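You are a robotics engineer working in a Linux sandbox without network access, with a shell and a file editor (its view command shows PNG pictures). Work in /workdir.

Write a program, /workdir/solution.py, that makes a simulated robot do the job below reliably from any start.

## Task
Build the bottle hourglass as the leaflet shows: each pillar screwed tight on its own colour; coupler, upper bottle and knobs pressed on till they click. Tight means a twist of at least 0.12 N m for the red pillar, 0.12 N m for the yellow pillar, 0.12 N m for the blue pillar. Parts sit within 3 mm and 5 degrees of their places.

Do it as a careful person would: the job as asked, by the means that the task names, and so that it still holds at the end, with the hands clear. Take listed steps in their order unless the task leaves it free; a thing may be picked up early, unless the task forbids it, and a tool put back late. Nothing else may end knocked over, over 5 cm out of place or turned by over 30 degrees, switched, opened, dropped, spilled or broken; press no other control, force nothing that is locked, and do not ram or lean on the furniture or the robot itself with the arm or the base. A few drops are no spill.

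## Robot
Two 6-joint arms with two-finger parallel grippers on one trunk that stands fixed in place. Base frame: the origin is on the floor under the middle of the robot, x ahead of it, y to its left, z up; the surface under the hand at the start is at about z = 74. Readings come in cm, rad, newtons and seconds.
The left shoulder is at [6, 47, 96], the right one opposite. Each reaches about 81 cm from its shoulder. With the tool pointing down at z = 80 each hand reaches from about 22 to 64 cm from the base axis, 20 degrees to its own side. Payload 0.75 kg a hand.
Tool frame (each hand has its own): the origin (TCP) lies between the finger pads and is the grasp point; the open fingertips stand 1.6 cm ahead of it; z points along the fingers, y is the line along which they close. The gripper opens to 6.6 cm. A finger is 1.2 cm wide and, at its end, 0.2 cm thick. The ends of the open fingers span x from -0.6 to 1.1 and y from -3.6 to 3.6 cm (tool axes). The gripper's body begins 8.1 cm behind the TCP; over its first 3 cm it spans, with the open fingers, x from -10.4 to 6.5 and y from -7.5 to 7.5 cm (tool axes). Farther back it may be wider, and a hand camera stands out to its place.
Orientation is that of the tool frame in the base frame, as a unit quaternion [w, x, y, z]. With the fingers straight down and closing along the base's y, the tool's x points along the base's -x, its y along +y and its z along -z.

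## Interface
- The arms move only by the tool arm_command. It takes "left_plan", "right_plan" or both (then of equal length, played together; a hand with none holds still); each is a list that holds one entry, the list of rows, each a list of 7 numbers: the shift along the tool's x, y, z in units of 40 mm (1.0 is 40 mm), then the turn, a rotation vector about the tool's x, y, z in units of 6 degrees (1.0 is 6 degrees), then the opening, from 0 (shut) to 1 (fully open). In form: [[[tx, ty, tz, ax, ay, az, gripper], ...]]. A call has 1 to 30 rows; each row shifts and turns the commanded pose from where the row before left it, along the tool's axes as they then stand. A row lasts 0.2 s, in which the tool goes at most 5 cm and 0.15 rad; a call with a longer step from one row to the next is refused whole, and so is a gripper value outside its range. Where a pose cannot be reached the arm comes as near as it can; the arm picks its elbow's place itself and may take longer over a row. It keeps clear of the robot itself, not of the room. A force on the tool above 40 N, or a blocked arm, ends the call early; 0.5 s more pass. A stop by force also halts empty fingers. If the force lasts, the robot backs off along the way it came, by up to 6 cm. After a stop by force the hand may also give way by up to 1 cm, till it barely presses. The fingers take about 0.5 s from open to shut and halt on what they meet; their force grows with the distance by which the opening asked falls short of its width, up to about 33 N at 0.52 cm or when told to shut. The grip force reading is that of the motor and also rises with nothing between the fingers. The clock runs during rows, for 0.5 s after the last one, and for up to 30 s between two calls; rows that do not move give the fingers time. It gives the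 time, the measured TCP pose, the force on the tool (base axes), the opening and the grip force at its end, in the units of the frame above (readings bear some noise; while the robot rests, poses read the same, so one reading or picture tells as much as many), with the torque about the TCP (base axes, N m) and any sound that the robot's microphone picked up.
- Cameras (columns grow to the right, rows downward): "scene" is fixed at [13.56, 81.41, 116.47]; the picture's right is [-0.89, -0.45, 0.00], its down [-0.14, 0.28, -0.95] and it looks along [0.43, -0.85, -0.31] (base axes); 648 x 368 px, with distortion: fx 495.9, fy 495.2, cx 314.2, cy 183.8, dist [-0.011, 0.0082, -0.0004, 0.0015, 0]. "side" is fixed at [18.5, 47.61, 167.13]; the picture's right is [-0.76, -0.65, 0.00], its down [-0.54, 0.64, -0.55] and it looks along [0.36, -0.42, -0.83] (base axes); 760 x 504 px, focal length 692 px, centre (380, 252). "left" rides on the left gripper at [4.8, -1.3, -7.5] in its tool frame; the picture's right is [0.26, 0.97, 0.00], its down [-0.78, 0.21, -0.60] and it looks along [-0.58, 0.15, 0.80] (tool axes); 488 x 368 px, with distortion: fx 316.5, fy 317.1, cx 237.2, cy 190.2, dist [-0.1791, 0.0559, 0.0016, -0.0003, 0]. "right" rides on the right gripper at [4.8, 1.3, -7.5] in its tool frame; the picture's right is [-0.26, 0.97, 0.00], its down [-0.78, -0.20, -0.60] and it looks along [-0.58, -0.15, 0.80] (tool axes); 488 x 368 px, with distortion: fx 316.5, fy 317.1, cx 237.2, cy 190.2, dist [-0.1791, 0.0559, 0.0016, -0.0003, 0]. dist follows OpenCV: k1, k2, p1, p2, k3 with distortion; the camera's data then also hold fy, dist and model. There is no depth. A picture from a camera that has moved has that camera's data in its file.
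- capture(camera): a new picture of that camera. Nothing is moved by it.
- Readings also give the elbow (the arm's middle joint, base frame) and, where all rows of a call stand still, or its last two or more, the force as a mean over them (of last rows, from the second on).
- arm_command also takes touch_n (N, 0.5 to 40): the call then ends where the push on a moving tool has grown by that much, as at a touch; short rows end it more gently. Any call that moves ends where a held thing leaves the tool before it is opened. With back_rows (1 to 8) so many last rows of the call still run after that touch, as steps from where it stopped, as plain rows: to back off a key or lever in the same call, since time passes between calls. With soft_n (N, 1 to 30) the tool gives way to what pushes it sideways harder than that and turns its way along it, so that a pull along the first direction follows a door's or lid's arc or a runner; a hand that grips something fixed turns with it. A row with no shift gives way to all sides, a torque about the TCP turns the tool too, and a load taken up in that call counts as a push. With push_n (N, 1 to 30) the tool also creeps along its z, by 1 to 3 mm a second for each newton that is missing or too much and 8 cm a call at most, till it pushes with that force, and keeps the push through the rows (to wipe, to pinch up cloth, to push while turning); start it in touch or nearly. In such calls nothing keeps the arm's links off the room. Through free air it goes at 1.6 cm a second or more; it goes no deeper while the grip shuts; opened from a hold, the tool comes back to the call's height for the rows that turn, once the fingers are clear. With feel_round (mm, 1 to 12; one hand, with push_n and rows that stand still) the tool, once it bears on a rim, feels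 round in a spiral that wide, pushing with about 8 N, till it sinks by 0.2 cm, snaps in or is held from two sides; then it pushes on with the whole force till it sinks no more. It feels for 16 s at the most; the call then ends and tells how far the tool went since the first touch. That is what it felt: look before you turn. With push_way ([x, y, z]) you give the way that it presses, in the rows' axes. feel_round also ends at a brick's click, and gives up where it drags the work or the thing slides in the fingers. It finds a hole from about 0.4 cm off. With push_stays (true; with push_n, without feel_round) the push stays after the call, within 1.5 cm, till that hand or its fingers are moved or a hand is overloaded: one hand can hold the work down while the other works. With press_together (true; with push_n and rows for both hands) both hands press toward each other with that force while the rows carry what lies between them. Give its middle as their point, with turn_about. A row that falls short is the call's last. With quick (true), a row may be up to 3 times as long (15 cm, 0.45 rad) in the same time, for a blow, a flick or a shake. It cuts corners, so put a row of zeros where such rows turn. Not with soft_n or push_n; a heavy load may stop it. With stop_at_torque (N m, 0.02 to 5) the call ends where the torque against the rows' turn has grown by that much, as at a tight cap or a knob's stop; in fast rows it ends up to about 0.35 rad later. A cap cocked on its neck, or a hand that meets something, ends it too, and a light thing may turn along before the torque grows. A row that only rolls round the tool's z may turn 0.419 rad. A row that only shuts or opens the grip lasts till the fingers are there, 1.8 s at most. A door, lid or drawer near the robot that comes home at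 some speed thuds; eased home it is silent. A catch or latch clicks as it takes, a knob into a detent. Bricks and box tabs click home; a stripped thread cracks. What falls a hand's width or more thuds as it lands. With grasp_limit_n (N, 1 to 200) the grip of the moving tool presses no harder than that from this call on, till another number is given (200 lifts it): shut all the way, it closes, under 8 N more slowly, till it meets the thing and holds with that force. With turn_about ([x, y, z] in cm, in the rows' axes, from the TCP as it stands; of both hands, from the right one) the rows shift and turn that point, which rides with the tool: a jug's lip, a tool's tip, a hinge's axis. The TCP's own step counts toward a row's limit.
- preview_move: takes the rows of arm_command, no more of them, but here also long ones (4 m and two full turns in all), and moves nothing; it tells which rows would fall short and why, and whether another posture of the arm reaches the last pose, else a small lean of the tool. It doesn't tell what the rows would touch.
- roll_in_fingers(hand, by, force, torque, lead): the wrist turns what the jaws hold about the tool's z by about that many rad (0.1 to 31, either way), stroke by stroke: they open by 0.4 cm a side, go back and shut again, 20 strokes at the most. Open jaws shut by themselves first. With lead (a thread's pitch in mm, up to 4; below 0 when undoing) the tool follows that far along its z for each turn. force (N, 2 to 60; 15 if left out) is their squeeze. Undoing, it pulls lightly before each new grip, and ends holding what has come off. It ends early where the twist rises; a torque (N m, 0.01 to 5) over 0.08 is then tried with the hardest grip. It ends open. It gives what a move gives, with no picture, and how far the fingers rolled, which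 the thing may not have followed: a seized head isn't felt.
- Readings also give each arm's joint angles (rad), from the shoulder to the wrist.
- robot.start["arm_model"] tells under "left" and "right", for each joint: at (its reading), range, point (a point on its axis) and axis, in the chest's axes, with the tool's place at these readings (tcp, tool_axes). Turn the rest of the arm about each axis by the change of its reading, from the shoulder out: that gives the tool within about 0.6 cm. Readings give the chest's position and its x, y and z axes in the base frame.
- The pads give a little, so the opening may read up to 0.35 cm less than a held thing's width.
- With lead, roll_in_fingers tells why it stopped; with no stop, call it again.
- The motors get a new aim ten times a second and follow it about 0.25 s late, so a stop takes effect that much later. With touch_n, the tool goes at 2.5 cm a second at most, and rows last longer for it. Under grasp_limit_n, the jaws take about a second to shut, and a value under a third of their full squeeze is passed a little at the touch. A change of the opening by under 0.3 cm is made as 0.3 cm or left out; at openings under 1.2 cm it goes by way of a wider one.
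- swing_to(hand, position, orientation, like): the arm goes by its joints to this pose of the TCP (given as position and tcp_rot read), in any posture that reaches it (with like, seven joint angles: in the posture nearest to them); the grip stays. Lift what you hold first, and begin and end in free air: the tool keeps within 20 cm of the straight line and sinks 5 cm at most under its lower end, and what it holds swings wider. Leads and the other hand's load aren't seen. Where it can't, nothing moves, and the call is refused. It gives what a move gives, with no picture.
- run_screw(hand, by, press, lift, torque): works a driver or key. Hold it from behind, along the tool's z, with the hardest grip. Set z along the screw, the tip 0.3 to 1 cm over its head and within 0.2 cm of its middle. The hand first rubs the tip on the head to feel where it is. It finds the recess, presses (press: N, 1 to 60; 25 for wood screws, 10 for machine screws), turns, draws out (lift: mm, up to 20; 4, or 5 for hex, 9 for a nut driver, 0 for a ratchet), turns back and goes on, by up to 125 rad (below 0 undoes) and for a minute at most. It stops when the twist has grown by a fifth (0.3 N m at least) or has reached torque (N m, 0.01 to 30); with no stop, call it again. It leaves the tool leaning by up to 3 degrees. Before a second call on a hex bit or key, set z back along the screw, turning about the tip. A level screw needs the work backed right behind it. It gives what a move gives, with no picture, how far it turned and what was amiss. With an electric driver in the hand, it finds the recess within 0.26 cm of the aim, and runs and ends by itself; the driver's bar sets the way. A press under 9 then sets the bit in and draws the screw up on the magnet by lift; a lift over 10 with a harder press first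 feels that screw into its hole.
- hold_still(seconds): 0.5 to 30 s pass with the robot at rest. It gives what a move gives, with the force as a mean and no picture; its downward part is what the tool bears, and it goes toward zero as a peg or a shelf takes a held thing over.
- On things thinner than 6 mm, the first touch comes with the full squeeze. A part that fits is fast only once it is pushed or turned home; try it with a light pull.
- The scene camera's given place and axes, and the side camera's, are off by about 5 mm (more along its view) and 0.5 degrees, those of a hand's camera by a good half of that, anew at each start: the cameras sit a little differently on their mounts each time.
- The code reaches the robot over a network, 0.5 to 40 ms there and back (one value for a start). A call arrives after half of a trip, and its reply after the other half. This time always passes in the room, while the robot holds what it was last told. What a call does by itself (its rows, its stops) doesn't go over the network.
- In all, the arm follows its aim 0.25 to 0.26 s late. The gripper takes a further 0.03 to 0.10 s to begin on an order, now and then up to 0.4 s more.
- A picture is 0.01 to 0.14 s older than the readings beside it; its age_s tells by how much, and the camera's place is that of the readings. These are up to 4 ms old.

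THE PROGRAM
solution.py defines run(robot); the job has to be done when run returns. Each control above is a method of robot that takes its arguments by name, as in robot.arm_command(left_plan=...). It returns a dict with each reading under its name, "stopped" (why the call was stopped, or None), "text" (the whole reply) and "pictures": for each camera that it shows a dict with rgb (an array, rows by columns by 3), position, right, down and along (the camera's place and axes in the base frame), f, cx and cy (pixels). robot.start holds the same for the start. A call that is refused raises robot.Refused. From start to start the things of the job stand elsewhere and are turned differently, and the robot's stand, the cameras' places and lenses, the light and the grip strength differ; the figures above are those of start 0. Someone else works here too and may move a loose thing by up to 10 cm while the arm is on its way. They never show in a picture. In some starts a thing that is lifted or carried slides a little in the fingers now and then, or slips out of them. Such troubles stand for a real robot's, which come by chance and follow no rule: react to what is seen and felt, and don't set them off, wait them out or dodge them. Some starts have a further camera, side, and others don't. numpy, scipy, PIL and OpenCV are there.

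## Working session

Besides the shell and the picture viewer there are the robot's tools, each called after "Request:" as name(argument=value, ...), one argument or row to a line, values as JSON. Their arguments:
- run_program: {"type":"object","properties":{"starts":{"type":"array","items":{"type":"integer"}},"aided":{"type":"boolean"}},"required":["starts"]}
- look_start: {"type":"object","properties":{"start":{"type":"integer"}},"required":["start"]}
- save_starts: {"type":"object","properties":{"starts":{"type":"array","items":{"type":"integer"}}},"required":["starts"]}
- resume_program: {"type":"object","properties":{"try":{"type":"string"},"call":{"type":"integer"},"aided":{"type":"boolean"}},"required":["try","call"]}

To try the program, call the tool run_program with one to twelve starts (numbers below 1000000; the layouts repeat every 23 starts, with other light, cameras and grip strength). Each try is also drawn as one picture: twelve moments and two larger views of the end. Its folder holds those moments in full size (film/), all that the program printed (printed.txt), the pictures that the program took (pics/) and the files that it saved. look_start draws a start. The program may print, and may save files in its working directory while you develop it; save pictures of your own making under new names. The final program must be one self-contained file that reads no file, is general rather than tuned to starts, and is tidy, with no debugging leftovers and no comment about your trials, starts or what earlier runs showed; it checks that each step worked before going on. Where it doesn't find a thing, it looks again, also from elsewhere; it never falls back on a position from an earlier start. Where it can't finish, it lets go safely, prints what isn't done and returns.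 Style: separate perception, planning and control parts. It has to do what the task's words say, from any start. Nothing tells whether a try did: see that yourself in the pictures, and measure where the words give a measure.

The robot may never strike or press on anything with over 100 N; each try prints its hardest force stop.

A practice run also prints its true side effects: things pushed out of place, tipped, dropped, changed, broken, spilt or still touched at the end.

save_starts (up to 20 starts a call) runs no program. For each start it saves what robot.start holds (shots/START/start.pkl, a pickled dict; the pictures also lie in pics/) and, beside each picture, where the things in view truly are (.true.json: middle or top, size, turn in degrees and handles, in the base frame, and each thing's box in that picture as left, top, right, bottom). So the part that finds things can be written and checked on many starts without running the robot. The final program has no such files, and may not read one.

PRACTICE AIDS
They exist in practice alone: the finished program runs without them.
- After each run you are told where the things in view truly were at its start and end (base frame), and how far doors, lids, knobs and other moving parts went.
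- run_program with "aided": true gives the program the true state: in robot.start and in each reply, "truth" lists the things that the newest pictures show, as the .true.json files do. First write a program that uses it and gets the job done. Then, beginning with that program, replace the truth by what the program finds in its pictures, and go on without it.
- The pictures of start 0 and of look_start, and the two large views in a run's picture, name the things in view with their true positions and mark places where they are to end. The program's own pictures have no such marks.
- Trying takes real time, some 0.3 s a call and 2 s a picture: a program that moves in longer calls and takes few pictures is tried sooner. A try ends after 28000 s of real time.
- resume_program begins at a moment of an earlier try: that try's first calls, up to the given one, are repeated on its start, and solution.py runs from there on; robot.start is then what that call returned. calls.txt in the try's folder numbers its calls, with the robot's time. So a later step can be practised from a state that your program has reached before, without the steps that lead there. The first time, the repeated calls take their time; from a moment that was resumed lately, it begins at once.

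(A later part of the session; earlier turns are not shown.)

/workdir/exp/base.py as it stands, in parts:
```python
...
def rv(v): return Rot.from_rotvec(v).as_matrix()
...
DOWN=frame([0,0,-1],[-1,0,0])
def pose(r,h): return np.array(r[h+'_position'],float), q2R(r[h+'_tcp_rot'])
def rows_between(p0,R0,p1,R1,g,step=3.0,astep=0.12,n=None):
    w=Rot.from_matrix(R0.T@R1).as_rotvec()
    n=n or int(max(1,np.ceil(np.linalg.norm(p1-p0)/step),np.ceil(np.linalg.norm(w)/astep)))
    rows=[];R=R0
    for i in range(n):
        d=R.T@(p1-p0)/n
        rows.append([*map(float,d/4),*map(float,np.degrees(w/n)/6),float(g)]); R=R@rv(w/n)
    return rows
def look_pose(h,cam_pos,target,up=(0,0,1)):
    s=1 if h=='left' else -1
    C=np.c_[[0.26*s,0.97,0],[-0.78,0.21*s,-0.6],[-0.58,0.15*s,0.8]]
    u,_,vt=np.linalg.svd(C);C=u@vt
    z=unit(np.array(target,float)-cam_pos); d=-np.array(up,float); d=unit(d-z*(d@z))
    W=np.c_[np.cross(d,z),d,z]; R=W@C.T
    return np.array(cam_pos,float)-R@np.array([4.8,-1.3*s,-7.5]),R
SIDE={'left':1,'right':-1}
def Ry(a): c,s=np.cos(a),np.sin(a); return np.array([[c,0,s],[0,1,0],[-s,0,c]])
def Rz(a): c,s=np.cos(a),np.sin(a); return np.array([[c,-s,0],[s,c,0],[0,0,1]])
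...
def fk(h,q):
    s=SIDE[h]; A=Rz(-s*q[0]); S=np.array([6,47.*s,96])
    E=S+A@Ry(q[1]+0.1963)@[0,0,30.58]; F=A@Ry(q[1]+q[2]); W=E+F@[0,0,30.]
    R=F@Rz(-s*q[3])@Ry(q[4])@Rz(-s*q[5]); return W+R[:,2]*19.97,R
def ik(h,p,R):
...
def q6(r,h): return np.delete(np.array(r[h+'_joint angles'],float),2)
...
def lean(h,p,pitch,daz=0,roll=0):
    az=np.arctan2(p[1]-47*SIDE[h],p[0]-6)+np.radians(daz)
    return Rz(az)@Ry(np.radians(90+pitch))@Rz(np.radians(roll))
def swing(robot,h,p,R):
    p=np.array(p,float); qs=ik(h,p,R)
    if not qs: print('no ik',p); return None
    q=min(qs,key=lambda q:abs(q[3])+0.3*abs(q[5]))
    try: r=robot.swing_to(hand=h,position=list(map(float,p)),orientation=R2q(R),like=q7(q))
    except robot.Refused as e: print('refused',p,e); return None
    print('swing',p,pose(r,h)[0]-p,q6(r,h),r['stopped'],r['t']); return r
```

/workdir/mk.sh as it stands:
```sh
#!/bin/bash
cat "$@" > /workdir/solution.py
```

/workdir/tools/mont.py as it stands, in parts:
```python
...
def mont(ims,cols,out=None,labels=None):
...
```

View /workdir/v/a.png

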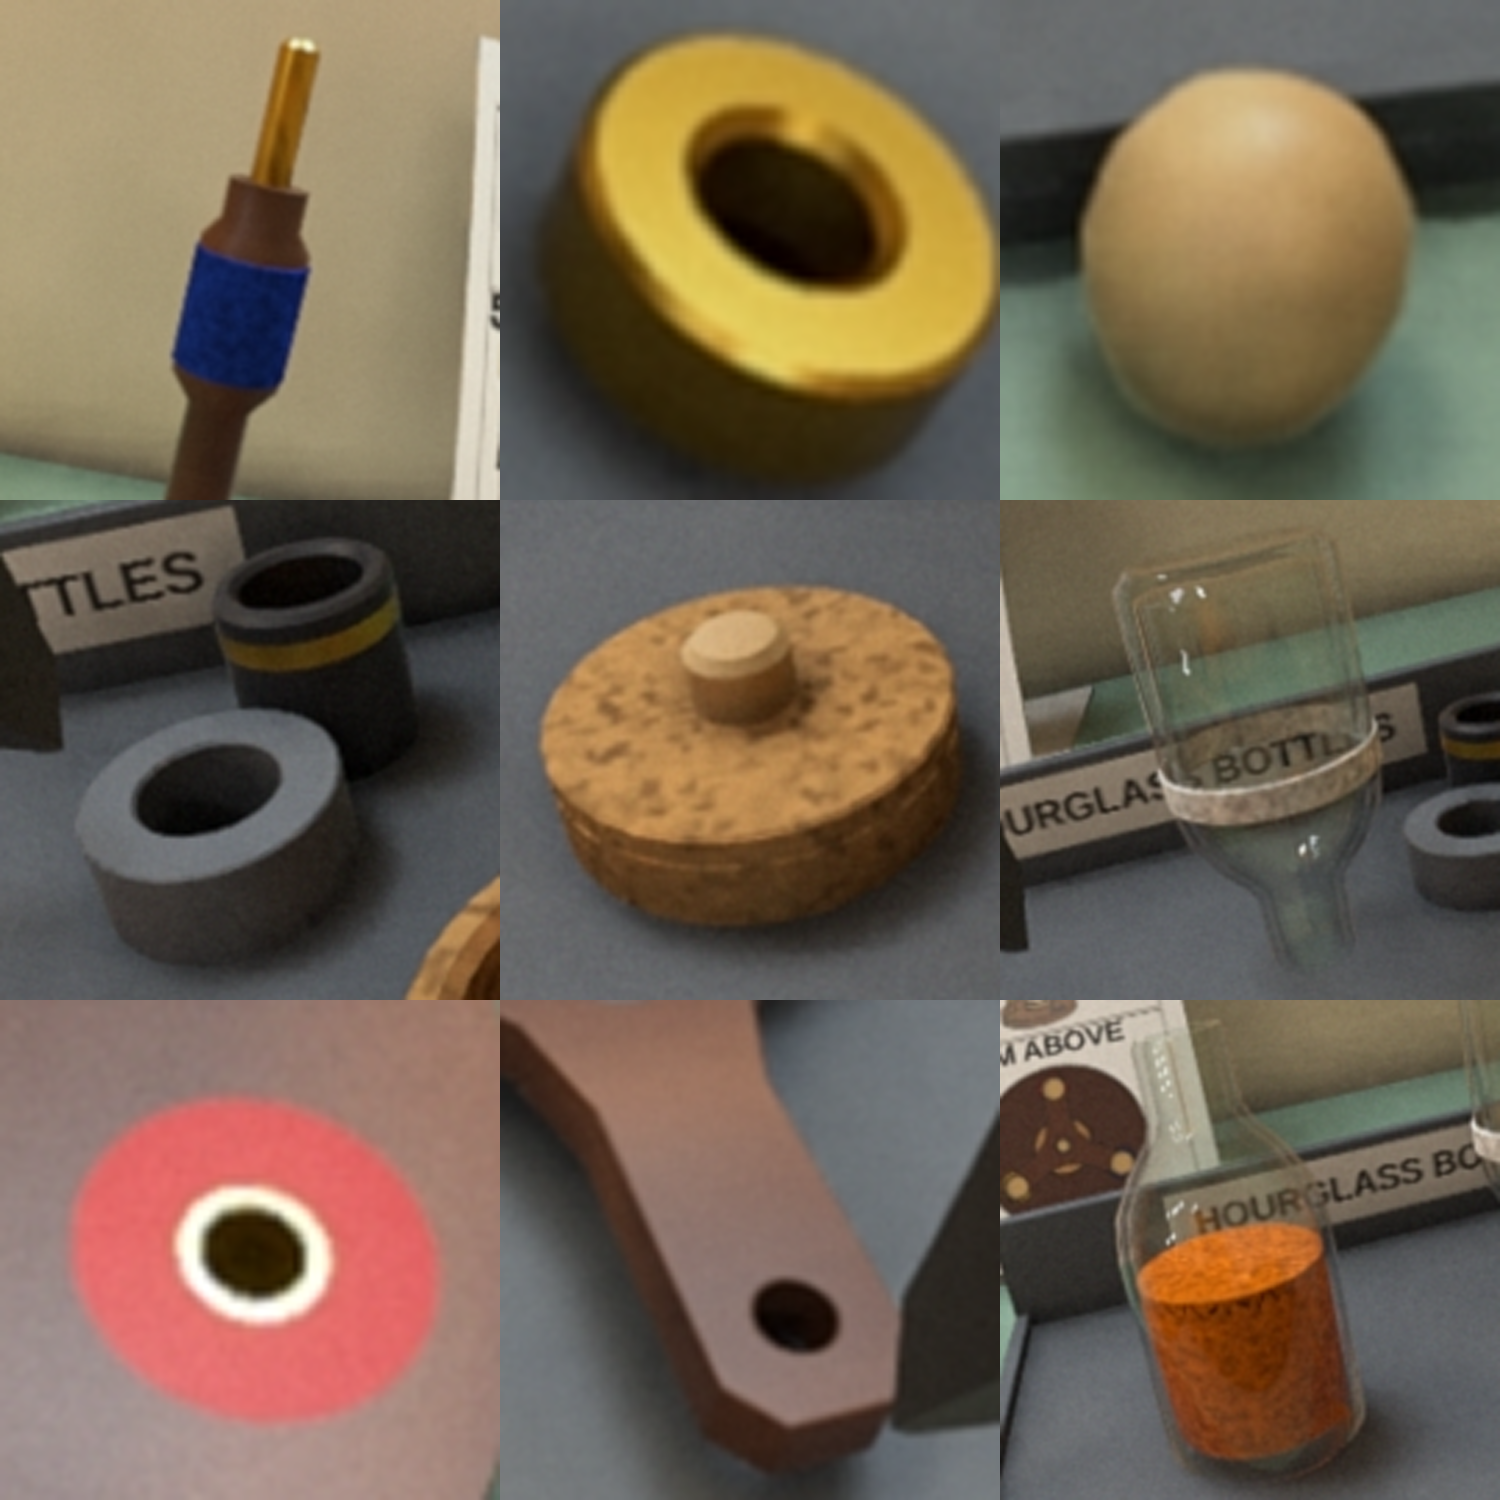

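```bash
cd /workdir; cat > exp/cal.py <<'E'
exec(open('exp/base.py').read())
from scipy.optimize import least_squares
from scipy.ndimage import map_coordinates
import sys; sys.path.insert(0,'tools'); from mont import mont
def T4(R,p): T=np.eye(4);T[:3,:3]=R;T[:3,3]=p;return T
def camT(pic):
    M=np.c_[pic['right'],pic['down'],pic['along']];u,_,vt=np.linalg.svd(M);return T4(u@vt,pic['position'])
def proj(pic,Pc):
    x=Pc[...,0]/Pc[...,2];y=Pc[...,1]/Pc[...,2];k1,k2,p1,p2,_=pic.get('dist',np.zeros(5));r=x*x+y*y;f=1+k1*r+k2*r*r
    return np.stack([pic['f']*(x*f+2*p1*x*y+p2*(r+2*x*x))+pic['cx'],pic.get('fy',pic['f'])*(y*f+p1*(r+2*y*y)+2*p2*x*y)+pic['cy']],-1)
def ap(T,P): return P@T[:3,:3].T+T[:3,3]
def dT(x): return T4(rv(x[3:6]),x[:3])
inv=np.linalg.inv
def rings(pic):
    hsv=cv2.cvtColor(cv2.GaussianBlur(pic['rgb'],(0,0),1),cv2.COLOR_RGB2HSV).astype(int);H,S,V=hsv[...,0],hsv[...,1],hsv[...,2]
    out={}
    for n,m in dict(red=((H<5)|(H>170))&(S>100)&(V>110),yellow=(H>19)&(H<35)&(S>110)&(V>140),blue=(H>105)&(H<135)&(S>70)).items():
        cs,_=cv2.findContours(m.astype(np.uint8),cv2.RETR_EXTERNAL,cv2.CHAIN_APPROX_NONE);o=[]
        for c in cs:
            if len(c)<25: continue
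            e=cv2.fitEllipse(c);a=cv2.contourArea(c)
            if abs(a/(np.pi*e[1][0]*e[1][1]/4+1e-9)-1)<0.04: o.append(np.array(e[0]))
        out[n]=o
    return out
G0=dict(R=5.8,ring=1.3,brass=0.55,hole=0.38,mid=0.6,rim=7.8)
def circles(g):
    cs=[(0,0,g['mid']),(0,0,g['rim'])]
    for k in range(3):
        a=k*2*np.pi/3
        cs+=[(g['R']*np.cos(a),g['R']*np.sin(a),g[n]) for n in('ring','hole')]
    return cs
def samples(g,n=(20,90,36,14,36,14,36,14)):
    P=[];Tn=[]
    for (x,y,r),m in zip(circles(g),n):
        a=np.arange(m)*2*np.pi/m;P.append(np.c_[x+r*np.cos(a),y+r*np.sin(a),0*a]);Tn.append(np.c_[-np.sin(a),np.cos(a),0*a])
    return np.vstack(P),np.vstack(Tn)
def measure(pic,img,Tcb,P,Tn,w):
    uv=proj(pic,ap(Tcb,P));t=proj(pic,ap(Tcb,P+0.01*Tn))-uv;t/=np.linalg.norm(t,axis=1)[:,None];n=np.c_[t[:,1],-t[:,0]]
    o=np.arange(-w-1,w+1.01,0.5);pts=(uv[:,None]+o[None,:,None]*n[:,None]).astype(np.float32)
    pr=cv2.remap(img,pts[...,0],pts[...,1],cv2.INTER_CUBIC);g=np.linalg.norm(pr[:,2:]-pr[:,:-2],axis=2);o=o[1:-1]
    k=(g*np.exp(-(o/w)**2))[:,1:-1].argmax(1)+1;i=np.arange(len(k));a,b,c=g[i,k-1],g[i,k],g[i,k+1]
    off=o[k]+0.25*(a-c)/np.minimum(a-2*b+c,-1e-6)
    dark=(pr.max(2).min(1)<55)&(np.hypot(P[:,0],P[:,1])>7.5)
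    ok=(b>=a)&(b>=c)&(b>5)&(uv[:,0]>5)&(uv[:,0]<482)&(uv[:,1]>5)&(uv[:,1]<362)&~dark
    return uv+off[:,None]*n,n,ok
def fitfoot(pic,Tcb,g):
    img=cv2.GaussianBlur(pic['rgb'].astype(np.float32),(0,0),0.7);P,Tn=samples(g)
    for w in (5,4,3,2,2):
        m,n,ok=measure(pic,img,Tcb,P,Tn,w)
        f=lambda x:((proj(pic,ap(Tcb@dT(x),P[ok]))-m[ok])*n[ok]).sum(1)
        s=least_squares(f,np.zeros(6),loss='cauchy',f_scale=w/5);Tcb=Tcb@dT(s.x)
    return Tcb,(m,n,ok),s.fun
def init(pic,foot,order):
    import itertools
    rs=rings(pic);Tc=camT(pic);best=None
    K=np.array([[pic['f'],0,pic['cx']],[0,pic['fy'],pic['cy']],[0,0,1]])
    P=np.array([[5.8*np.cos(k*2*np.pi/3),5.8*np.sin(k*2*np.pi/3),0] for k in range(3)])
    for uv in itertools.product(*[rs[n] for n in order]):
        n,rr,tt=cv2.solveP3P(P,np.array(uv),K,pic['dist'],cv2.SOLVEPNP_AP3P)
        for r,t in zip(rr,tt):
            T=T4(rv(r.ravel()),t.ravel());W=Tc@T;e=np.linalg.norm(W[:3,3]-foot)+20*np.linalg.norm(W[:3,2]-[0,0,1])
            if e<9 and(best is None or e<best[0]): best=(e,T)
    return best and best[1]
if __name__=='__main__':
    D=[];ims=[]
    for s in [0,1,23]:
        d=pickle.load(open(f'runs/005_start{s}/log.pkl','rb'));ft=[t for t in d['truth'] if 'foot' in t['name']][0];foot=np.array(ft['centre'])+[0,0,1.1]
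        for e in d['log']:
            if e['pic'] is None: continue
            for order in (['red','yellow','blue'],):
                T=init(e['pic'],foot,order)
            if T is None: continue
            T,ms,res=fitfoot(e['pic'],T,G0);e.update(T=T,s=s,foot=foot,yaw=ft['yaw'],ms=ms);D.append(e)
    print(len(D)); g=dict(G0); keys=[k for k in g if k not in('brass','R')]
    for it in range(3):
        A=[]
        for e in D[::3]:
            m,n,ok=e['ms']
            def f(x):
                gg=dict(g);gg.update({k:g[k]+x[6+i] for i,k in enumerate(keys)});P,_=samples(gg)
                return ((proj(e['pic'],ap(e['T']@dT(x),P[ok]))-m[ok])*n[ok]).sum(1)
            A.append(least_squares(f,np.zeros(6+len(keys)),loss='cauchy',f_scale=0.4).x[6:])
        for i,k in enumerate(keys): g[k]+=np.median(A,0)[i]
        print(g)
        for e in D: e['T'],e['ms'],res=fitfoot(e['pic'],e['T'],g);e['res']=np.median(abs(res));e['n']=(abs(res)<0.5).sum()
    print(np.percentile([e['res'] for e in D],[10,50,90]))
    for e in D[::9]:
        W=camT(e['pic'])@e['T'];print(e['s'],e['h'],W[:3,3]-e['foot'],np.degrees(Rot.from_matrix(W[:3,:3]@Rz(-np.radians(e['yaw']))).as_rotvec()),e['n'])
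    pickle.dump((D,g),open('exp/cal.pkl','wb'))
E
python3 exp/cal.py
```

```text
147
{'R': 5.8, 'ring': np.float64(1.4437078106963768), 'brass': 0.55, 'hole': np.float64(0.38406007753346477), 'mid': np.float64(0.7108371119179688), 'rim': np.float64(7.983633288269204)}
{'R': 5.8, 'ring': np.float64(1.4978927140260412), 'brass': 0.55, 'hole': np.float64(0.3943664075224623), 'mid': np.float64(0.7261277471215591), 'rim': np.float64(8.048110706577056)}
{'R': 5.8, 'ring': np.float64(1.5037761214273349), 'brass': 0.55, 'hole': np.float64(0.3943855482574264), 'mid': np.float64(0.7290406853203932), 'rim': np.float64(8.057773861806808)}
[0.09 0.11 0.13]
0 right [ 0.85 -0.96 -0.74] [-3.21  2.51 91.45] 193
0 right [-0.23 -0.37 -1.79] [-2.19  3.12 92.34] 185
0 right [ 1.61 -0.74 -0.7 ] [-3.53  1.73 91.49] 178
0 right [ 0.98 -1.37 -1.28] [-3.23  2.71 91.29] 195
0 left [-1.3  -1.58 -1.56] [ 1.48  0.12 87.37] 207
0 left [ 0.18 -1.39 -0.28] [-2.56 -0.78 88.69] 177
0 left [ 0.62 -1.38  0.02] [-2.67 -1.14 89.31] 183
1 right [ 1.24  1.43 -0.83] [-2.94 -2.52 89.51] 190
1 right [1.33 1.84 0.38] [-1.26 -2.89 90.52] 200
1 left [ 1.76 -0.3   0.01] [-1.5  -1.07 91.08] 205
23 right [ 1.29 -0.1  -1.17] [-2.89  2.52 92.08] 157
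23 right [-0.15  0.1  -2.03] [-2.02  3.6  92.63] 150
23 right [ 1.58 -1.34 -0.7 ] [-2.87  2.15 91.34] 180
23 right [ 0.16 -0.45 -2.02] [-3.67  2.46 91.42] 187
23 left [-1.34 -1.13 -1.46] [ 1.65 -0.12 87.47] 199
23 left [-0.14 -1.21 -0.1 ] [-2.27 -0.9  88.59] 171
23 left [-0.77 -1.26 -0.85] [ 0.57 -0.05 87.26] 215
```

```bash
cd /workdir; sed -i "s/^G0=.*/G0=dict(R=5.6,ring=1.45,brass=0.55,hole=0.38,mid=0.7,rim=7.79)/; s/5\.8\*np/5.6*np/g" exp/cal.py; python3 exp/cal.py | head -5; cat > exp/cal2.py <<'E'
__name__='x'
exec(open('exp/cal.py').read())
D,g=pickle.load(open('exp/cal.pkl','rb'));D=[e for e in D if e['n']>130]
def grav(h,q):
    s=SIDE[h]; A=Rz(-s*q[0]); S=np.array([6,47.*s,96]); E=S+A@Ry(q[1]+0.1963)@[0,0,30.58]; F=A@Ry(q[1]+q[2]); W=E+F@[0,0,30.]
    G=F@Rz(-s*q[3]); R=G@Ry(q[4])@Rz(-s*q[5])
    ax=[np.array([0,0,-s]),A[:,1],A[:,1],-s*F[:,2],G[:,1],-s*R[:,2]]; g=np.array([0,0,-1.])
    vec=[((E-S)*2.0,2),((W-E)*1.3,3),(R[:,2]*6,6),(R[:,0]*-0.5,6)]
    return np.array([sum(ax[j]@np.cross(v,g) if j<n else 0 for v,n in vec) for j in range(6)])*0.098
for e in D:
    h=e['h'];e['q']=q=q6(e['r'],h);e['tool']=T4(*pose(e['r'],h)[::-1]);e['mount']=inv(e['tool'])@camT(e['pic']);e['g']=grav(h,q)
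    e['lag']=min(ik(h,*e['cmd']),key=lambda x:abs(x-q).max())-q
    e['fk']=T4(*fk(h,q)[::-1])
def run(s,names,show=True):
    E=[e for e in D if e['s']==s];n=len(names)
    def f(x,raw=False):
        F=T4(Rz(x[2]+np.radians(E[0]['yaw']+90)),E[0]['foot']+[x[0],x[1],0]);out=[]
        for e in E:
            v=dict(zip(names,x[3:].reshape(2,n,6)[int(e['h']=='left')]));z=np.zeros(6)
            dq=v.get('off',z)+v.get('flex',z)*e['g']+v.get('play',z)*np.tanh(e['g']/0.1)+v.get('lag',z)*e['lag']+v.get('sin',z)*np.sin(e['q'])+v.get('cos',z)*np.cos(e['q'])+v.get('gain',z)*e['q']
            B=dT(v.get('base',z));S=T4(np.eye(3),[6,47*SIDE[e['h']],96])
            C=S@B@inv(S)@T4(*fk(e['h'],e['q']+dq)[::-1])@e['mount']@dT(v.get('cam',z))
            W=C@e['T'];out.append(np.r_[W[:3,3]-F[:3,3],Rot.from_matrix(W[:3,:3]@F[:3,:3].T).as_rotvec()*25])
        out=np.array(out)
        return out if raw else np.r_[out.ravel(),x[:2]*3,x[2]*10,x[3:]*0.05]
    r=least_squares(f,np.zeros(3+12*n),loss='soft_l1',f_scale=0.2);o=f(r.x,True)
    print(s,names,len(E),'rms cm',o[:,:3].std(0),'deg',np.degrees(o[:,3:].std(0)/25),r.x[:3])
    if show:
      for i,h in enumerate(['right','left']):
        for k,v in zip(names,r.x[3:].reshape(2,n,6)[i]): print('   ',h,k,np.r_[v[:3],np.degrees(v[3:])] if k in('cam','base') else np.degrees(v) if k not in ('lag','gain') else v)
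    return o
for s in [0,1,23]:
    run(s,['off','cam'],False);run(s,['off','cam','flex'],False);run(s,['off','cam','flex','play'],s!=23);run(s,['off','cam','flex','lag'],False);run(s,['off','cam','flex','gain'],False)
E
python3 exp/cal2.py
```

```text
147
{'R': 5.6, 'ring': np.float64(1.4542481569789274), 'brass': 0.55, 'hole': np.float64(0.3793793884750223), 'mid': np.float64(0.7025148651712586), 'rim': np.float64(7.78590796336343)}
{'R': 5.6, 'ring': np.float64(1.4549721675857252), 'brass': 0.55, 'hole': np.float64(0.3798769654241722), 'mid': np.float64(0.7035826087532076), 'rim': np.float64(7.78400407836543)}
{'R': 5.6, 'ring': np.float64(1.4559644392873299), 'brass': 0.55, 'hole': np.float64(0.3787724770851447), 'mid': np.float64(0.7038688946177538), 'rim': np.float64(7.782170623786988)}
[0.09 0.11 0.13]
0 ['off', 'cam'] 58 rms cm [0.07 0.07 0.07] deg [0.16 0.11 0.12] [0.03 0.49 0.02]
0 ['off', 'cam', 'flex'] 58 rms cm [0.08 0.07 0.06] deg [0.18 0.13 0.12] [0.01 0.22 0.01]
0 ['off', 'cam', 'flex', 'play'] 58 rms cm [0.07 0.06 0.06] deg [0.18 0.11 0.12] [0.   0.13 0.01]
    right off [ -0.29  -0.75   0.35   2.6   -2.75 -85.04]
    right cam [  4.92   3.49   2.89  -0.17 -50.53  68.17]
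    right flex [-0.    0.07  0.2  -0.24  1.12 31.69]
    right play [ 0.   -0.75  0.35  0.14 -0.36 -3.26]
    left off [-0.63  0.44 -0.31  0.17  2.58  4.46]
    left cam [ 0.28  0.07  0.14  0.07 -1.99  2.17]
    left flex [-0.   -0.06 -0.05  0.26  2.1   2.71]
    left play [ 0.    0.44 -0.31 -0.08 -0.38 -0.18]
0 ['off', 'cam', 'flex', 'lag'] 58 rms cm [0.07 0.06 0.06] deg [0.18 0.13 0.12] [0.   0.16 0.01]
0 ['off', 'cam', 'flex', 'gain'] 58 rms cm [0.06 0.05 0.06] deg [0.17 0.12 0.14] [-0.    0.04  0.01]
1 ['off', 'cam'] 31 rms cm [0.05 0.05 0.05] deg [0.15 0.23 0.12] [-0.01 -0.04 -0.01]
1 ['off', 'cam', 'flex'] 31 rms cm [0.05 0.04 0.05] deg [0.15 0.2  0.12] [-0.   -0.03 -0.01]
1 ['off', 'cam', 'flex', 'play'] 31 rms cm [0.04 0.04 0.05] deg [0.15 0.21 0.11] [-0.   -0.03 -0.01]
    right off [-1.27  0.16  0.62  2.08  2.59 13.31]
    right cam [ -1.29   0.08  -0.12   0.32   9.35 -11.59]
    right flex [-0.   -0.02 -0.51  0.26  0.81 -0.  ]
    right play [-0.    0.16  0.62 -0.1  -0.21 -1.32]
    left off [-0.92 -0.29 -0.19  2.5  -0.09  6.04]
    left cam [ 1.2  -0.33 -0.27 -0.22 -5.52  7.62]
    left flex [ 0.   -0.    0.25  0.54 -0.31 -2.31]
    left play [ 0.   -0.29 -0.19 -0.11  0.17  1.03]
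1 ['off', 'cam', 'flex', 'lag'] 31 rms cm [0.04 0.03 0.05] deg [0.16 0.19 0.12] [-0.01 -0.02 -0.01]
1 ['off', 'cam', 'flex', 'gain'] 31 rms cm [0.04 0.04 0.05] deg [0.12 0.17 0.12] [-0.01 -0.02 -0.01]
23 ['off', 'cam'] 58 rms cm [0.07 0.07 0.08] deg [0.16 0.14 0.11] [0.03 0.44 0.02]
23 ['off', 'cam', 'flex'] 58 rms cm [0.07 0.07 0.06] deg [0.17 0.14 0.1 ] [0.   0.26 0.01]
23 ['off', 'cam', 'flex', 'play'] 58 rms cm [0.06 0.06 0.06] deg [0.18 0.14 0.11] [-0.01  0.18  0.01]
23 ['off', 'cam', 'flex', 'lag'] 58 rms cm [0.07 0.06 0.06] deg [0.16 0.14 0.1 ] [0.   0.23 0.01]
23 ['off', 'cam', 'flex', 'gain'] 58 rms cm [0.06 0.05 0.06] deg [0.17 0.14 0.12] [-0.01  0.05  0.01]
```

```bash
cd /workdir; python3 - <<'E'
s=open('exp/cal2.py').read()
s=s.replace("x[:2]*3,x[2]*10,x[3:]*0.05]","x[:2]*1.5,x[2]*5,x[3:]*np.tile(np.concatenate([PR[k] for k in names]),2)]").replace("def run(","PR=dict(off=[1]*6,cam=[0.25]*3+[12]*3,flex=[2]*6,play=[5]*6,lag=[.1]*6,gain=[3]*6,base=[.3]*3+[10]*3,sin=[3]*6,cos=[3]*6)\ndef run(")
s=s[:s.index("for s in [0,1,23]")]+"""
for s in [0,1,23]:
    run(s,['off','cam']);run(s,['off','cam','flex'],True);run(s,['off','cam','flex','base'],False);run(s,['off','cam','flex','lag'],s==0)
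"""
open('exp/cal2.py','w').write(s)
E
python3 exp/cal2.py
```

```text
0 ['off', 'cam'] 58 rms cm [0.06 0.06 0.06] deg [0.17 0.13 0.12] [0.07 0.73 0.02]
    right off [ 0.02 -0.37  0.34  2.64 -2.55 -0.18]
    right cam [ 0.02 -0.08  0.28 -0.06  0.11  0.08]
    left off [-1.05 -0.17  0.02  0.17  2.33  1.38]
    left cam [ 0.04 -0.03  0.07 -0.   -0.24 -0.19]
0 ['off', 'cam', 'flex'] 58 rms cm [0.07 0.05 0.06] deg [0.16 0.12 0.12] [0.02 0.55 0.02]
    right off [-0.06 -0.89  0.23  2.63 -2.65 -0.17]
    right cam [ 0.02 -0.09  0.24 -0.07  0.14  0.1 ]
    right flex [ 0.    0.04  0.14 -0.14 -0.29 -0.11]
    left off [-0.91  0.19 -0.45  0.17  2.36  1.45]
    left cam [ 0.02 -0.02  0.11  0.01 -0.24 -0.19]
    left flex [ 0.   -0.03  0.07  0.13  0.28  0.14]
0 ['off', 'cam', 'flex', 'base'] 58 rms cm [0.05 0.04 0.06] deg [0.11 0.11 0.1 ] [0.   0.02 0.01]
0 ['off', 'cam', 'flex', 'lag'] 58 rms cm [0.06 0.05 0.06] deg [0.16 0.12 0.12] [0.01 0.51 0.02]
    right off [-0.07 -1.01  0.41  2.65 -2.66 -0.19]
    right cam [ 0.01 -0.1   0.27 -0.08  0.13  0.09]
    right flex [ 0.    0.05  0.12 -0.03 -0.14 -0.12]
    right lag [ 0.09  0.   -0.    0.1   0.11  0.05]
    left off [-0.88  0.08 -0.11  0.18  2.39  1.47]
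    left cam [ 0.02 -0.02  0.12  0.01 -0.24 -0.19]
    left flex [-0.   -0.02 -0.02  0.01  0.36  0.09]
    left lag [ 0.08  0.01  0.06 -0.08  0.16 -0.06]
1 ['off', 'cam'] 31 rms cm [0.05 0.04 0.05] deg [0.16 0.21 0.12] [-0.07 -0.13 -0.01]
    right off [-1.25 -0.02 -0.26  2.1   2.47 -1.53]
    right cam [ 0.01 -0.08 -0.21  0.21  0.48  0.31]
    left off [-0.79 -0.54  0.46  2.45  0.01 -3.27]
    left cam [ 0.29 -0.41 -0.32 -0.21  0.11  0.07]
1 ['off', 'cam', 'flex'] 31 rms cm [0.05 0.04 0.05] deg [0.15 0.2  0.12] [-0.03 -0.1  -0.01]
    right off [-1.28  0.25  0.55  2.08  2.54 -1.48]
    right cam [ 0.04 -0.07 -0.22  0.21  0.5   0.32]
    right flex [ 0.   -0.02 -0.26 -0.17 -0.32 -0.09]
    left off [-0.87 -0.45 -0.48  2.5  -0.03 -3.42]
    left cam [ 0.3  -0.41 -0.34 -0.22  0.11  0.08]
    left flex [-0.   -0.01  0.25 -0.07  0.43  0.66]
1 ['off', 'cam', 'flex', 'base'] 31 rms cm [0.04 0.03 0.05] deg [0.08 0.09 0.08] [-0.02 -0.01 -0.01]
1 ['off', 'cam', 'flex', 'lag'] 31 rms cm [0.04 0.03 0.05] deg [0.16 0.19 0.12] [-0.04 -0.09 -0.01]
23 ['off', 'cam'] 58 rms cm [0.07 0.06 0.07] deg [0.17 0.14 0.11] [0.06 0.62 0.02]
    right off [-0.07 -0.56  0.56  2.7  -2.53 -0.03]
    right cam [ 0.03 -0.26 -0.18 -0.38 -0.11 -0.08]
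    left off [-0.95 -0.09 -0.13  0.18  2.35  1.65]
    left cam [ 0.2  -0.04  0.3  -0.12 -0.1  -0.11]
23 ['off', 'cam', 'flex'] 58 rms cm [0.07 0.06 0.06] deg [0.16 0.13 0.1 ] [0.02 0.53 0.02]
    right off [-0.08 -1.02  1.23  2.68 -2.55  0.05]
    right cam [ 0.03 -0.26 -0.22 -0.41 -0.09 -0.06]
    right flex [-0.    0.06 -0.13 -0.2  -0.42  0.02]
    left off [-0.91 -0.16 -0.91  0.2   2.27  1.61]
    left cam [ 0.18 -0.03  0.32 -0.11 -0.11 -0.13]
    left flex [ 0.    0.01  0.21 -0.03  0.51 -0.14]
23 ['off', 'cam', 'flex', 'base'] 58 rms cm [0.05 0.05 0.05] deg [0.1  0.12 0.08] [0.   0.02 0.01]
23 ['off', 'cam', 'flex', 'lag'] 58 rms cm [0.06 0.05 0.06] deg [0.15 0.13 0.1 ] [0.01 0.51 0.02]
```

```bash
cd /workdir
cat > /tmp/t.py <<'E'
exec(open('exp/base.py').read())
def jac(h,q):
    s=SIDE[h]; A=Rz(-s*q[0]); S=np.array([6,47.*s,96]); E=S+A@Ry(q[1]+0.1963)@[0,0,30.58]; F=A@Ry(q[1]+q[2]); W=E+F@[0,0,30.]
    G=F@Rz(-s*q[3]); R=G@Ry(q[4])@Rz(-s*q[5]);p=W+19.97*R[:,2]
    ax=[np.array([0,0,-s]),A[:,1],A[:,1],-s*F[:,2],G[:,1],-s*R[:,2]]; g=np.array([0,0,-1.])
    vec=[(E-S,2),(W-E,3),(R[:,2]*10,6),(R[:,0]*10,6)]
    return np.array([np.r_[np.cross(a,p-o)/100,a] for a,o in zip(ax,[S,S,E,W,W,W])]).T,np.array([[ax[j]@np.cross(v,g) if j<n else 0 for v,n in vec] for j in range(6)])
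np.set_printoptions(precision=3)
for s in [0,1]:
  L=pickle.load(open(f'runs/005_start{s}/log.pkl','rb'))['log'];A=[]
  for e in L:
    h=e['h'];r=e['r'];q=q6(r,h);qs=ik(h,*e['cmd'])
    if not qs or abs(q[4])<0.3: continue
    qc=min(qs,key=lambda x:abs(x-q).max());J,G=jac(h,q)
    A.append((J.T@np.r_[r[h+'_mean force'],r[h+'_wrist_torque']],q-qc,G,h))
  for j in range(6):
    X=np.array([[a[1][j],*a[2][j],1] for a in A]);Y=np.array([a[0][j] for a in A]);c=np.linalg.lstsq(X,Y,rcond=1e-6)[0]
    print(s,j,'k',c[0].round(1),'sag mrad/cm',-c[1:]/c[0]*1000,'rms',(Y-X@c).std().round(3),Y.std().round(3),np.percentile(abs(Y),[50,80,95]))
E
python3 /tmp/t.py
```

```text
0 0 k 23.9 sag mrad/cm [-0.    -0.    -0.    -0.    -3.825] rms 0.44 0.451 [0.292 0.575 0.944]
0 1 k 16.0 sag mrad/cm [  3.445 -10.859  10.183  -2.234 182.998] rms 0.881 0.948 [0.952 1.423 1.916]
0 2 k 171.9 sag mrad/cm [ 0.    -1.34  -1.351  0.065 48.061] rms 1.478 2.262 [2.241 2.99  3.401]
0 3 k -5.3 sag mrad/cm [-0.     0.     6.429  0.752 -6.453] rms 0.178 0.19 [0.12  0.231 0.387]
0 4 k -54.2 sag mrad/cm [-0.    -0.    -3.274 -0.908  4.157] rms 1.52 1.614 [1.356 2.257 2.701]
0 5 k 8.3 sag mrad/cm [-0.    -0.    -0.     0.526 -0.769] rms 0.057 0.075 [0.065 0.098 0.127]
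1 0 k 38.9 sag mrad/cm [ 0.    -0.    -0.    -0.     0.232] rms 0.363 0.393 [0.263 0.556 0.778]
1 1 k -16.2 sag mrad/cm [  2.225  -6.602  -5.142   1.934 214.33 ] rms 0.744 0.786 [0.698 1.308 1.893]
1 2 k 207.7 sag mrad/cm [ -0.      1.577   2.764  -0.341 -44.318] rms 1.345 2.478 [2.466 3.158 3.766]
1 3 k -12.5 sag mrad/cm [ 0.    -0.     0.86  -0.196  0.207] rms 0.169 0.179 [0.114 0.232 0.335]
1 4 k -133.0 sag mrad/cm [-0.     0.     0.07  -0.392  1.936] rms 1.646 1.761 [1.582 2.225 3.03 ]
1 5 k 7.8 sag mrad/cm [-0.    -0.     0.     0.291 -0.528] rms 0.058 0.08 [0.06  0.109 0.138]
```

```bash
cd /workdir; cat >> /tmp/t.py <<'E'
print('-----')
for s in [0,1]:
  L=pickle.load(open(f'runs/005_start{s}/log.pkl','rb'))['log'];A=[]
  for e in L:
    h=e['h'];r=e['r'];q=q6(r,h);qs=ik(h,*e['cmd'])
    if not qs or abs(q[4])<0.3: continue
    qc=min(qs,key=lambda x:abs(x-q).max());J,G=jac(h,q)
    A.append((J,np.array(r[h+'_mean force']),np.array(r[h+'_wrist_torque']),q-qc,G))
  for name,M in dict(pinv=lambda J:np.linalg.pinv(J[:3].T),full=lambda J:np.linalg.inv(J.T)[:3],damp=lambda J:(np.linalg.inv(J@J.T+0.01*np.eye(6))@J)[:3]).items():
    X=[];Y=[]
    for J,F,t,d,G in A:
        m=M(J);X.append(np.c_[m*d,np.outer(m[:,1],G[1,:3]),np.outer(m[:,2],G[2,1:3]),np.outer(m[:,4],G[4,2:3])]);Y.append(F)
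    X=np.vstack(X);Y=np.concatenate(Y);c=np.linalg.lstsq(X,Y,rcond=1e-8)[0];print(s,name,c,(Y-X@c).std(),Y.std())
E
python3 /tmp/t.py | sed -n '/-----/,$p'
```

```text
-----
0 pinv [ 26.036 116.397 373.904  89.015 371.732   0.     -0.034  -0.047  -0.008  -0.087  -0.326  -0.285] 2.58477088187808 5.360789866820125
0 full [  36.346  126.577   45.655   55.872 -228.996    9.852    0.008   -0.061   -0.154    0.001   -0.022    0.231] 2.8155885859905365 5.360789866820125
0 damp [  48.964  158.255  142.767    8.537 -107.98     0.64    -0.053   -0.04    -0.165   -0.017   -0.165    0.173] 2.539253504015305 5.360789866820125
1 pinv [ 69.177  96.341 373.702 256.434 239.789   0.     -0.056  -0.006  -0.072  -0.082  -0.106  -0.341] 2.802868687256391 5.712592394061652
1 full [  59.824   92.61    16.83   -21.148 -174.417   25.088    0.097   -0.138    0.147    0.002   -0.084    0.007] 3.808278578045712 5.712592394061652
1 damp [ 56.61  140.846 169.815  -9.237 -66.485   8.011  -0.14    0.009  -0.074  -0.033  -0.131   0.027] 2.5383768093570507 5.712592394061652
```

```bash
cd /workdir; cat > exp/e3.py <<'E'
def run(robot):
    log=[];rng=np.random.default_rng(1)
    def clean(r): return {k:v for k,v in r.items() if k not in('pictures','text','truth')}
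    def go(h,q0,q1,n,hold=0,g=1):
        rows=[]
        for i in range(n):
            rows+=rows_between(*fk(h,q0+(q1-q0)*i/n),*fk(h,q0+(q1-q0)*(i+1)/n),g,n=1)
        return robot.arm_command(**{h+'_plan':[rows+[[0,0,0,0,0,0,g]]*hold]})
    import builtins; pr=builtins.print; builtins.print=lambda *a,**k:None
    swing(robot,'right',[25,-50,110],DOWN)
    h='left'
    for p,pitch,daz in [([33,2,95],20,0),([33,2,93],88,0),([33,2,88],45,30),([45,25,84],75,0),([58,22,104],35,0),([30,30,84],85,0),([50,3,86],50,-20),([35,5,102],60,20)]:
        p=np.array(p,float);R=lean(h,p,pitch,daz)
        if not swing(robot,h,p,R): continue
        q=min(ik(h,p,R),key=lambda q:abs(q[3])+0.3*abs(q[5]))
        for k in range(4):
            if k%2==0: d=rng.choice([-1,1],6)
            else: d=-d
            q1=q+d*0.05; r=go(h,q,q1,5); q=q1; log.append(dict(q=q,d=d,kind='big',r=clean(r)))
            if k>=2:
                r=robot.hold_still(seconds=1.0); log.append(dict(q=q,d=d,kind='hold',r=clean(r)))
                for j in range(3):
                    q1=q+d*0.002; r=go(h,q,q1,1); q=q1; log.append(dict(q=q,d=d,kind='small',r=clean(r)))
    # gripper pictures
    pics=[]
    p=np.array([33,8,96.])
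    for g in (1,0):
      for yaw in (0,90):
        R=Rz(np.radians(-30+yaw))@DOWN
        swing(robot,'left',p,R); r=robot.arm_command(left_plan=[[[0,0,0,0,0,0,g]]*4])
        pc,Rc=look_pose('right',np.array([48,-18,104.]),p+[0,0,8],up=(0,0,-1))
        r=swing(robot,'right',pc,Rc) or r;r=robot.hold_still(seconds=0.5)
        pics.append(dict(r=clean(r),pic=robot.capture(camera='right')['pictures']['right'],own=robot.capture(camera='left')['pictures']['left']))
    for g in (0.15,0.33,0.66,0.85):
        r=robot.arm_command(left_plan=[[[0,0,0,0,0,0,g]]*4]); pics.append(dict(r=clean(r),g=g,own=robot.capture(camera='left')['pictures']['left']))
    swing(robot,'left',[25,50,110],DOWN)
    for p,yaw in (([30,-15,105],180),([30,-15,105],0)):
        r=swing(robot,'right',p,Rz(np.radians(yaw))@DOWN);r=robot.hold_still(seconds=0.5);pics.append(dict(r=clean(r),pic=robot.capture(camera='right')['pictures']['right']))
    pickle.dump(dict(log=log,pics=pics),open('log.pkl','wb'))
E
./mk.sh exp/base.py exp/e3.py
```

```text
(no output)
```

Request:
run_program(
  starts=[0],
)

```text
start 0: the program ran to its end; ended at 160 s after 144 calls; force stops 0; side effects: none; picture: runs/006_start0/film.png
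truly, at the start (base frame, cm): hourglass foot middle [48.5, -2.0, 75.1], turned -175.0 degrees; brass collar middle [55.7, 34.2, 75.0], turned -33.0 degrees; brass collar middle [52.1, 29.6, 75.0], turned 156.0 degrees; brass collar middle [59.3, 28.3, 75.0], turned 40.0 degrees; three-armed yoke middle [51.6, 18.5, 76.0], turned 90.0 degrees; cork cup middle [56.2, -39.0, 75.7], turned 158.0 degrees; cork cup middle [44.2, -34.7, 75.7], turned -88.0 degrees; sand-filled mini bottle middle [58.0, -21.0, 79.1], turned -74.0 degrees; red pillar middle [65.0, 24.0, 86.0], turned -90.0 degrees; ball knob middle [60.5, 20.6, 75.7], turned -84.0 degrees; yellow pillar middle [65.0, 16.0, 86.0], turned -90.0 degrees; ball knob middle [39.0, 24.1, 75.1], turned 58.0 degrees; blue pillar middle [65.0, 32.0, 86.0], turned -90.0 degrees; ball knob middle [64.8, 38.4, 75.1], turned -118.0 degrees; neck coupler middle [64.7, -35.6, 76.1], turned -172.0 degrees; empty mini bottle middle [60.6, -29.7, 79.1], turned -83.0 degrees
truly, at the end (base frame, cm): hourglass foot middle [48.5, -2.0, 75.1], turned -175.0 degrees; brass collar middle [55.7, 34.2, 75.0], turned -33.0 degrees; brass collar middle [52.1, 29.6, 75.0], turned 156.0 degrees; brass collar middle [59.3, 28.3, 75.0], turned 40.0 degrees; three-armed yoke middle [51.6, 18.5, 76.0], turned 90.0 degrees; cork cup middle [56.2, -39.0, 75.7], turned 158.0 degrees; cork cup middle [44.2, -34.7, 75.7], turned -88.0 degrees; sand-filled mini bottle middle [58.0, -21.0, 79.1], turned -74.0 degrees; red pillar middle [65.0, 24.0, 86.0], turned -90.0 degrees; ball knob middle [60.5, 20.6, 75.7], turned -84.0 degrees; yellow pillar middle [65.0, 16.0, 86.0], turned -90.0 degrees; ball knob middle [39.0, 24.1, 75.1], turned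 58.0 degrees; blue pillar middle [65.0, 32.0, 86.0], turned -90.0 degrees; ball knob middle [64.8, 38.4, 75.1], turned -118.0 degrees; neck coupler middle [64.7, -35.6, 76.1], turned -172.0 degrees; empty mini bottle middle [60.6, -29.7, 79.1], turned -83.0 degrees
```

```bash
cd /workdir; cat > /tmp/t.py <<'E'
exec(open('exp/base.py').read())
import sys; sys.path.insert(0,'tools'); from mont import mont
d=pickle.load(open('runs/006_start0/log.pkl','rb'))
np.set_printoptions(precision=1)
for e in d['log'][:36]:
    r=e['r'];print(e['kind'],e['d'],(q6(r,'left')-e['q'])*1000,(pose(r,'left')[0]-fk('left',e['q'])[0])*10,r['left_wrist_force'])
print([(e.get('g'),e['r']['left_grip_width'],e['r']['left_gripper_force']) for e in d['pics']])
mont([cv2.rotate(e['pic']['rgb'][...,::-1],cv2.ROTATE_180) for e in d['pics'] if 'pic' in e]+[cv2.rotate(e['own']['rgb'][...,::-1],cv2.ROTATE_180) for e in d['pics'][3:6]],3,'v/a.png')
E
python3 /tmp/t.py
```

```text
big [-1  1  1  1 -1 -1] [ 3.6  7.5  1.3  1.   4.4 -1. ] [-2.3 -0.4 -4.7] [1.0, -0.4, 1.6]
big [ 1 -1 -1 -1  1  1] [ -4.4  31.5  12.3   5.    1.4 -12. ] [  0.1   5.4 -21.8] [-0.7, 0.1, -5.5]
big [ 1  1 -1 -1  1 -1] [-5.4  8.5 15.3 -2.   2.4  6. ] [ -0.4   5.5 -10.6] [-3.0, 5.3, 1.7]
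hold [ 1  1 -1 -1  1 -1] [-5.4 10.5 13.3 -4.   2.4  6. ] [ -0.3   5.  -10.8] [-2.3, 5.9, 2.6]
small [ 1  1 -1 -1  1 -1] [-5.4  8.5 15.3 -2.   0.4  0. ] [  0.2   5.3 -10.2] [-2.3, 5.3, 2.6]
small [ 1  1 -1 -1  1 -1] [-2.4  6.5 16.3 12.  -1.6 -5. ] [-0.7  5.3 -9.6] [-1.0, 5.6, 2.4]
small [ 1  1 -1 -1  1 -1] [ -2.4   8.5  14.3  16.    5.4 -10. ] [  0.3   5.4 -10.4] [-2.3, 6.6, 2.7]
big [-1 -1  1  1 -1  1] [ 1.6 28.5  3.3 -1.   2.4 -3. ] [ -2.4   0.8 -16.8] [3.4, -6.9, -3.3]
hold [-1 -1  1  1 -1  1] [ 1.6 28.5  4.3 -3.   1.4 -3. ] [ -2.4   1.  -16.7] [3.0, -5.5, -3.5]
small [-1 -1  1  1 -1  1] [  2.6  27.5   2.3 -10.    3.4   1. ] [ -3.    0.3 -16.2] [3.5, -7.0, -4.2]
small [-1 -1  1  1 -1  1] [  0.6  27.5   2.3 -17.    5.4  12. ] [ -2.3   0.5 -16.6] [3.3, -5.2, -4.1]
small [-1 -1  1  1 -1  1] [  2.6  25.5   2.3 -12.    7.4   9. ] [ -2.8  -0.1 -15.5] [3.2, -6.2, -4.8]
big [-1  1 -1 -1  1  1] [ 5.6  4.7 22.   1.  -5.4 -3. ] [-5.2  2.1 -9.2] [-7.2, 9.9, -1.3]
big [ 1 -1  1  1 -1 -1] [-4.4 38.7  2.  -3.   2.6  5. ] [  0.9   3.4 -20.9] [6.9, -12.2, 1.0]
big [-1 -1  1  1  1  1] [ 3.6 38.7  3.  -5.  -3.4 -5. ] [ -0.9   0.2 -19.6] [6.9, -10.8, -0.1]
hold [-1 -1  1  1  1  1] [ 3.6 36.7  3.  -5.  -3.4 -5. ] [ -1.1   0.5 -19.5] [6.1, -10.2, -0.7]
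small [-1 -1  1  1  1  1] [ 4.6 36.7  2.  -5.  -5.4 -7. ] [ -1.7  -0.2 -19.6] [5.8, -10.8, -1.1]
small [-1 -1  1  1  1  1] [ 4.6 36.7  4.  -2.  -4.4 -2. ] [ -1.9   0.1 -19.5] [7.0, -10.4, -1.0]
small [-1 -1  1  1  1  1] [ 6.6 37.7  4.  -4.  -4.4 -4. ] [ -2.1  -0.4 -19.6] [6.6, -11.3, -0.3]
big [ 1  1 -1 -1 -1 -1] [-5.4  8.7 19.   3.  -0.4  6. ] [-0.8  5.5 -9.7] [-5.7, 8.9, -1.1]
hold [ 1  1 -1 -1 -1 -1] [-5.4  8.7 19.   1.  -0.4  6. ] [-0.6  5.2 -9.7] [-5.4, 9.1, -0.4]
small [ 1  1 -1 -1 -1 -1] [-3.4  9.7 17.  -2.   1.6  3. ] [ -0.8   5.6 -10.1] [-6.1, 10.3, -1.9]
small [ 1  1 -1 -1 -1 -1] [-3.4 11.7 14.  -0.   3.6  5. ] [-0.4  5.4 -9.5] [-6.1, 9.9, -1.7]
small [ 1  1 -1 -1 -1 -1] [-5.4 12.7 13.   2.   5.6 -2. ] [  0.    5.3 -10. ] [-6.0, 10.2, -0.3]
big [ 1 -1 -1  1 -1 -1] [ -8.   30.2  14.2  17.3   0.4 -15.4] [  1.1   8.  -22.3] [-0.3, -0.7, -3.4]
big [-1  1  1 -1  1  1] [ 4.   6.2 -0.8 11.3  1.4 -9.4] [-2.2  0.2 -3.6] [0.6, -1.4, 2.8]
big [-1 -1  1 -1 -1 -1] [ 5.  28.2  1.2  7.3  0.4  2.6] [ -3.2   1.7 -15.9] [2.4, -6.3, -5.1]
hold [-1 -1  1 -1 -1 -1] [  3.   28.2   1.2  12.3   0.4 -10.4] [ -3.3   2.1 -16. ] [1.7, -5.5, -3.6]
small [-1 -1  1 -1 -1 -1] [ 5.  30.2  1.2 14.3  2.4 -8.4] [ -3.9   1.6 -16.4] [1.9, -5.1, -3.9]
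small [-1 -1  1 -1 -1 -1] [ 5.  27.2  3.2  4.3  2.4 -4.4] [ -3.    1.9 -15.5] [2.4, -8.1, -3.3]
small [-1 -1  1 -1 -1 -1] [ 4.  29.2  2.2  4.3  2.4 -2.4] [ -3.4   1.8 -15.7] [2.7, -7.3, -3.5]
big [ 1  1 -1  1  1  1] [-2.   9.2 11.2 10.3  1.4 -8.4] [-0.8  5.4 -8.6] [-1.4, 6.2, 1.6]
hold [ 1  1 -1  1  1  1] [-2.   9.2  9.2 12.3  3.4 -8.4] [-0.7  5.2 -8.5] [-1.6, 5.1, 0.8]
small [ 1  1 -1  1  1  1] [ -3.    9.2  11.2  10.3   1.4 -10.4] [-0.4  5.9 -9.2] [-0.5, 7.1, 2.4]
small [ 1  1 -1  1  1  1] [ -5.    8.2  13.2   8.3   1.4 -12.4] [-0.   6.3 -8.6] [-2.1, 6.0, 2.7]
small [ 1  1 -1  1  1  1] [-3.   6.2 13.2 -2.7  1.4 -2.4] [ 0.1  6.1 -8.1] [-1.7, 4.2, 1.7]
[(None, 6.59, 0.0), (None, 6.59, 0.1), (None, 0.0, 25.9), (None, 0.0, 25.5), (0.15, 1.01, 0.0), (0.33, 2.2, 0.1), (0.66, 4.39, 0.1), (0.85, 5.62, 0.1), (None, 5.62, 0.0), (None, 5.62, 0.1)]
```

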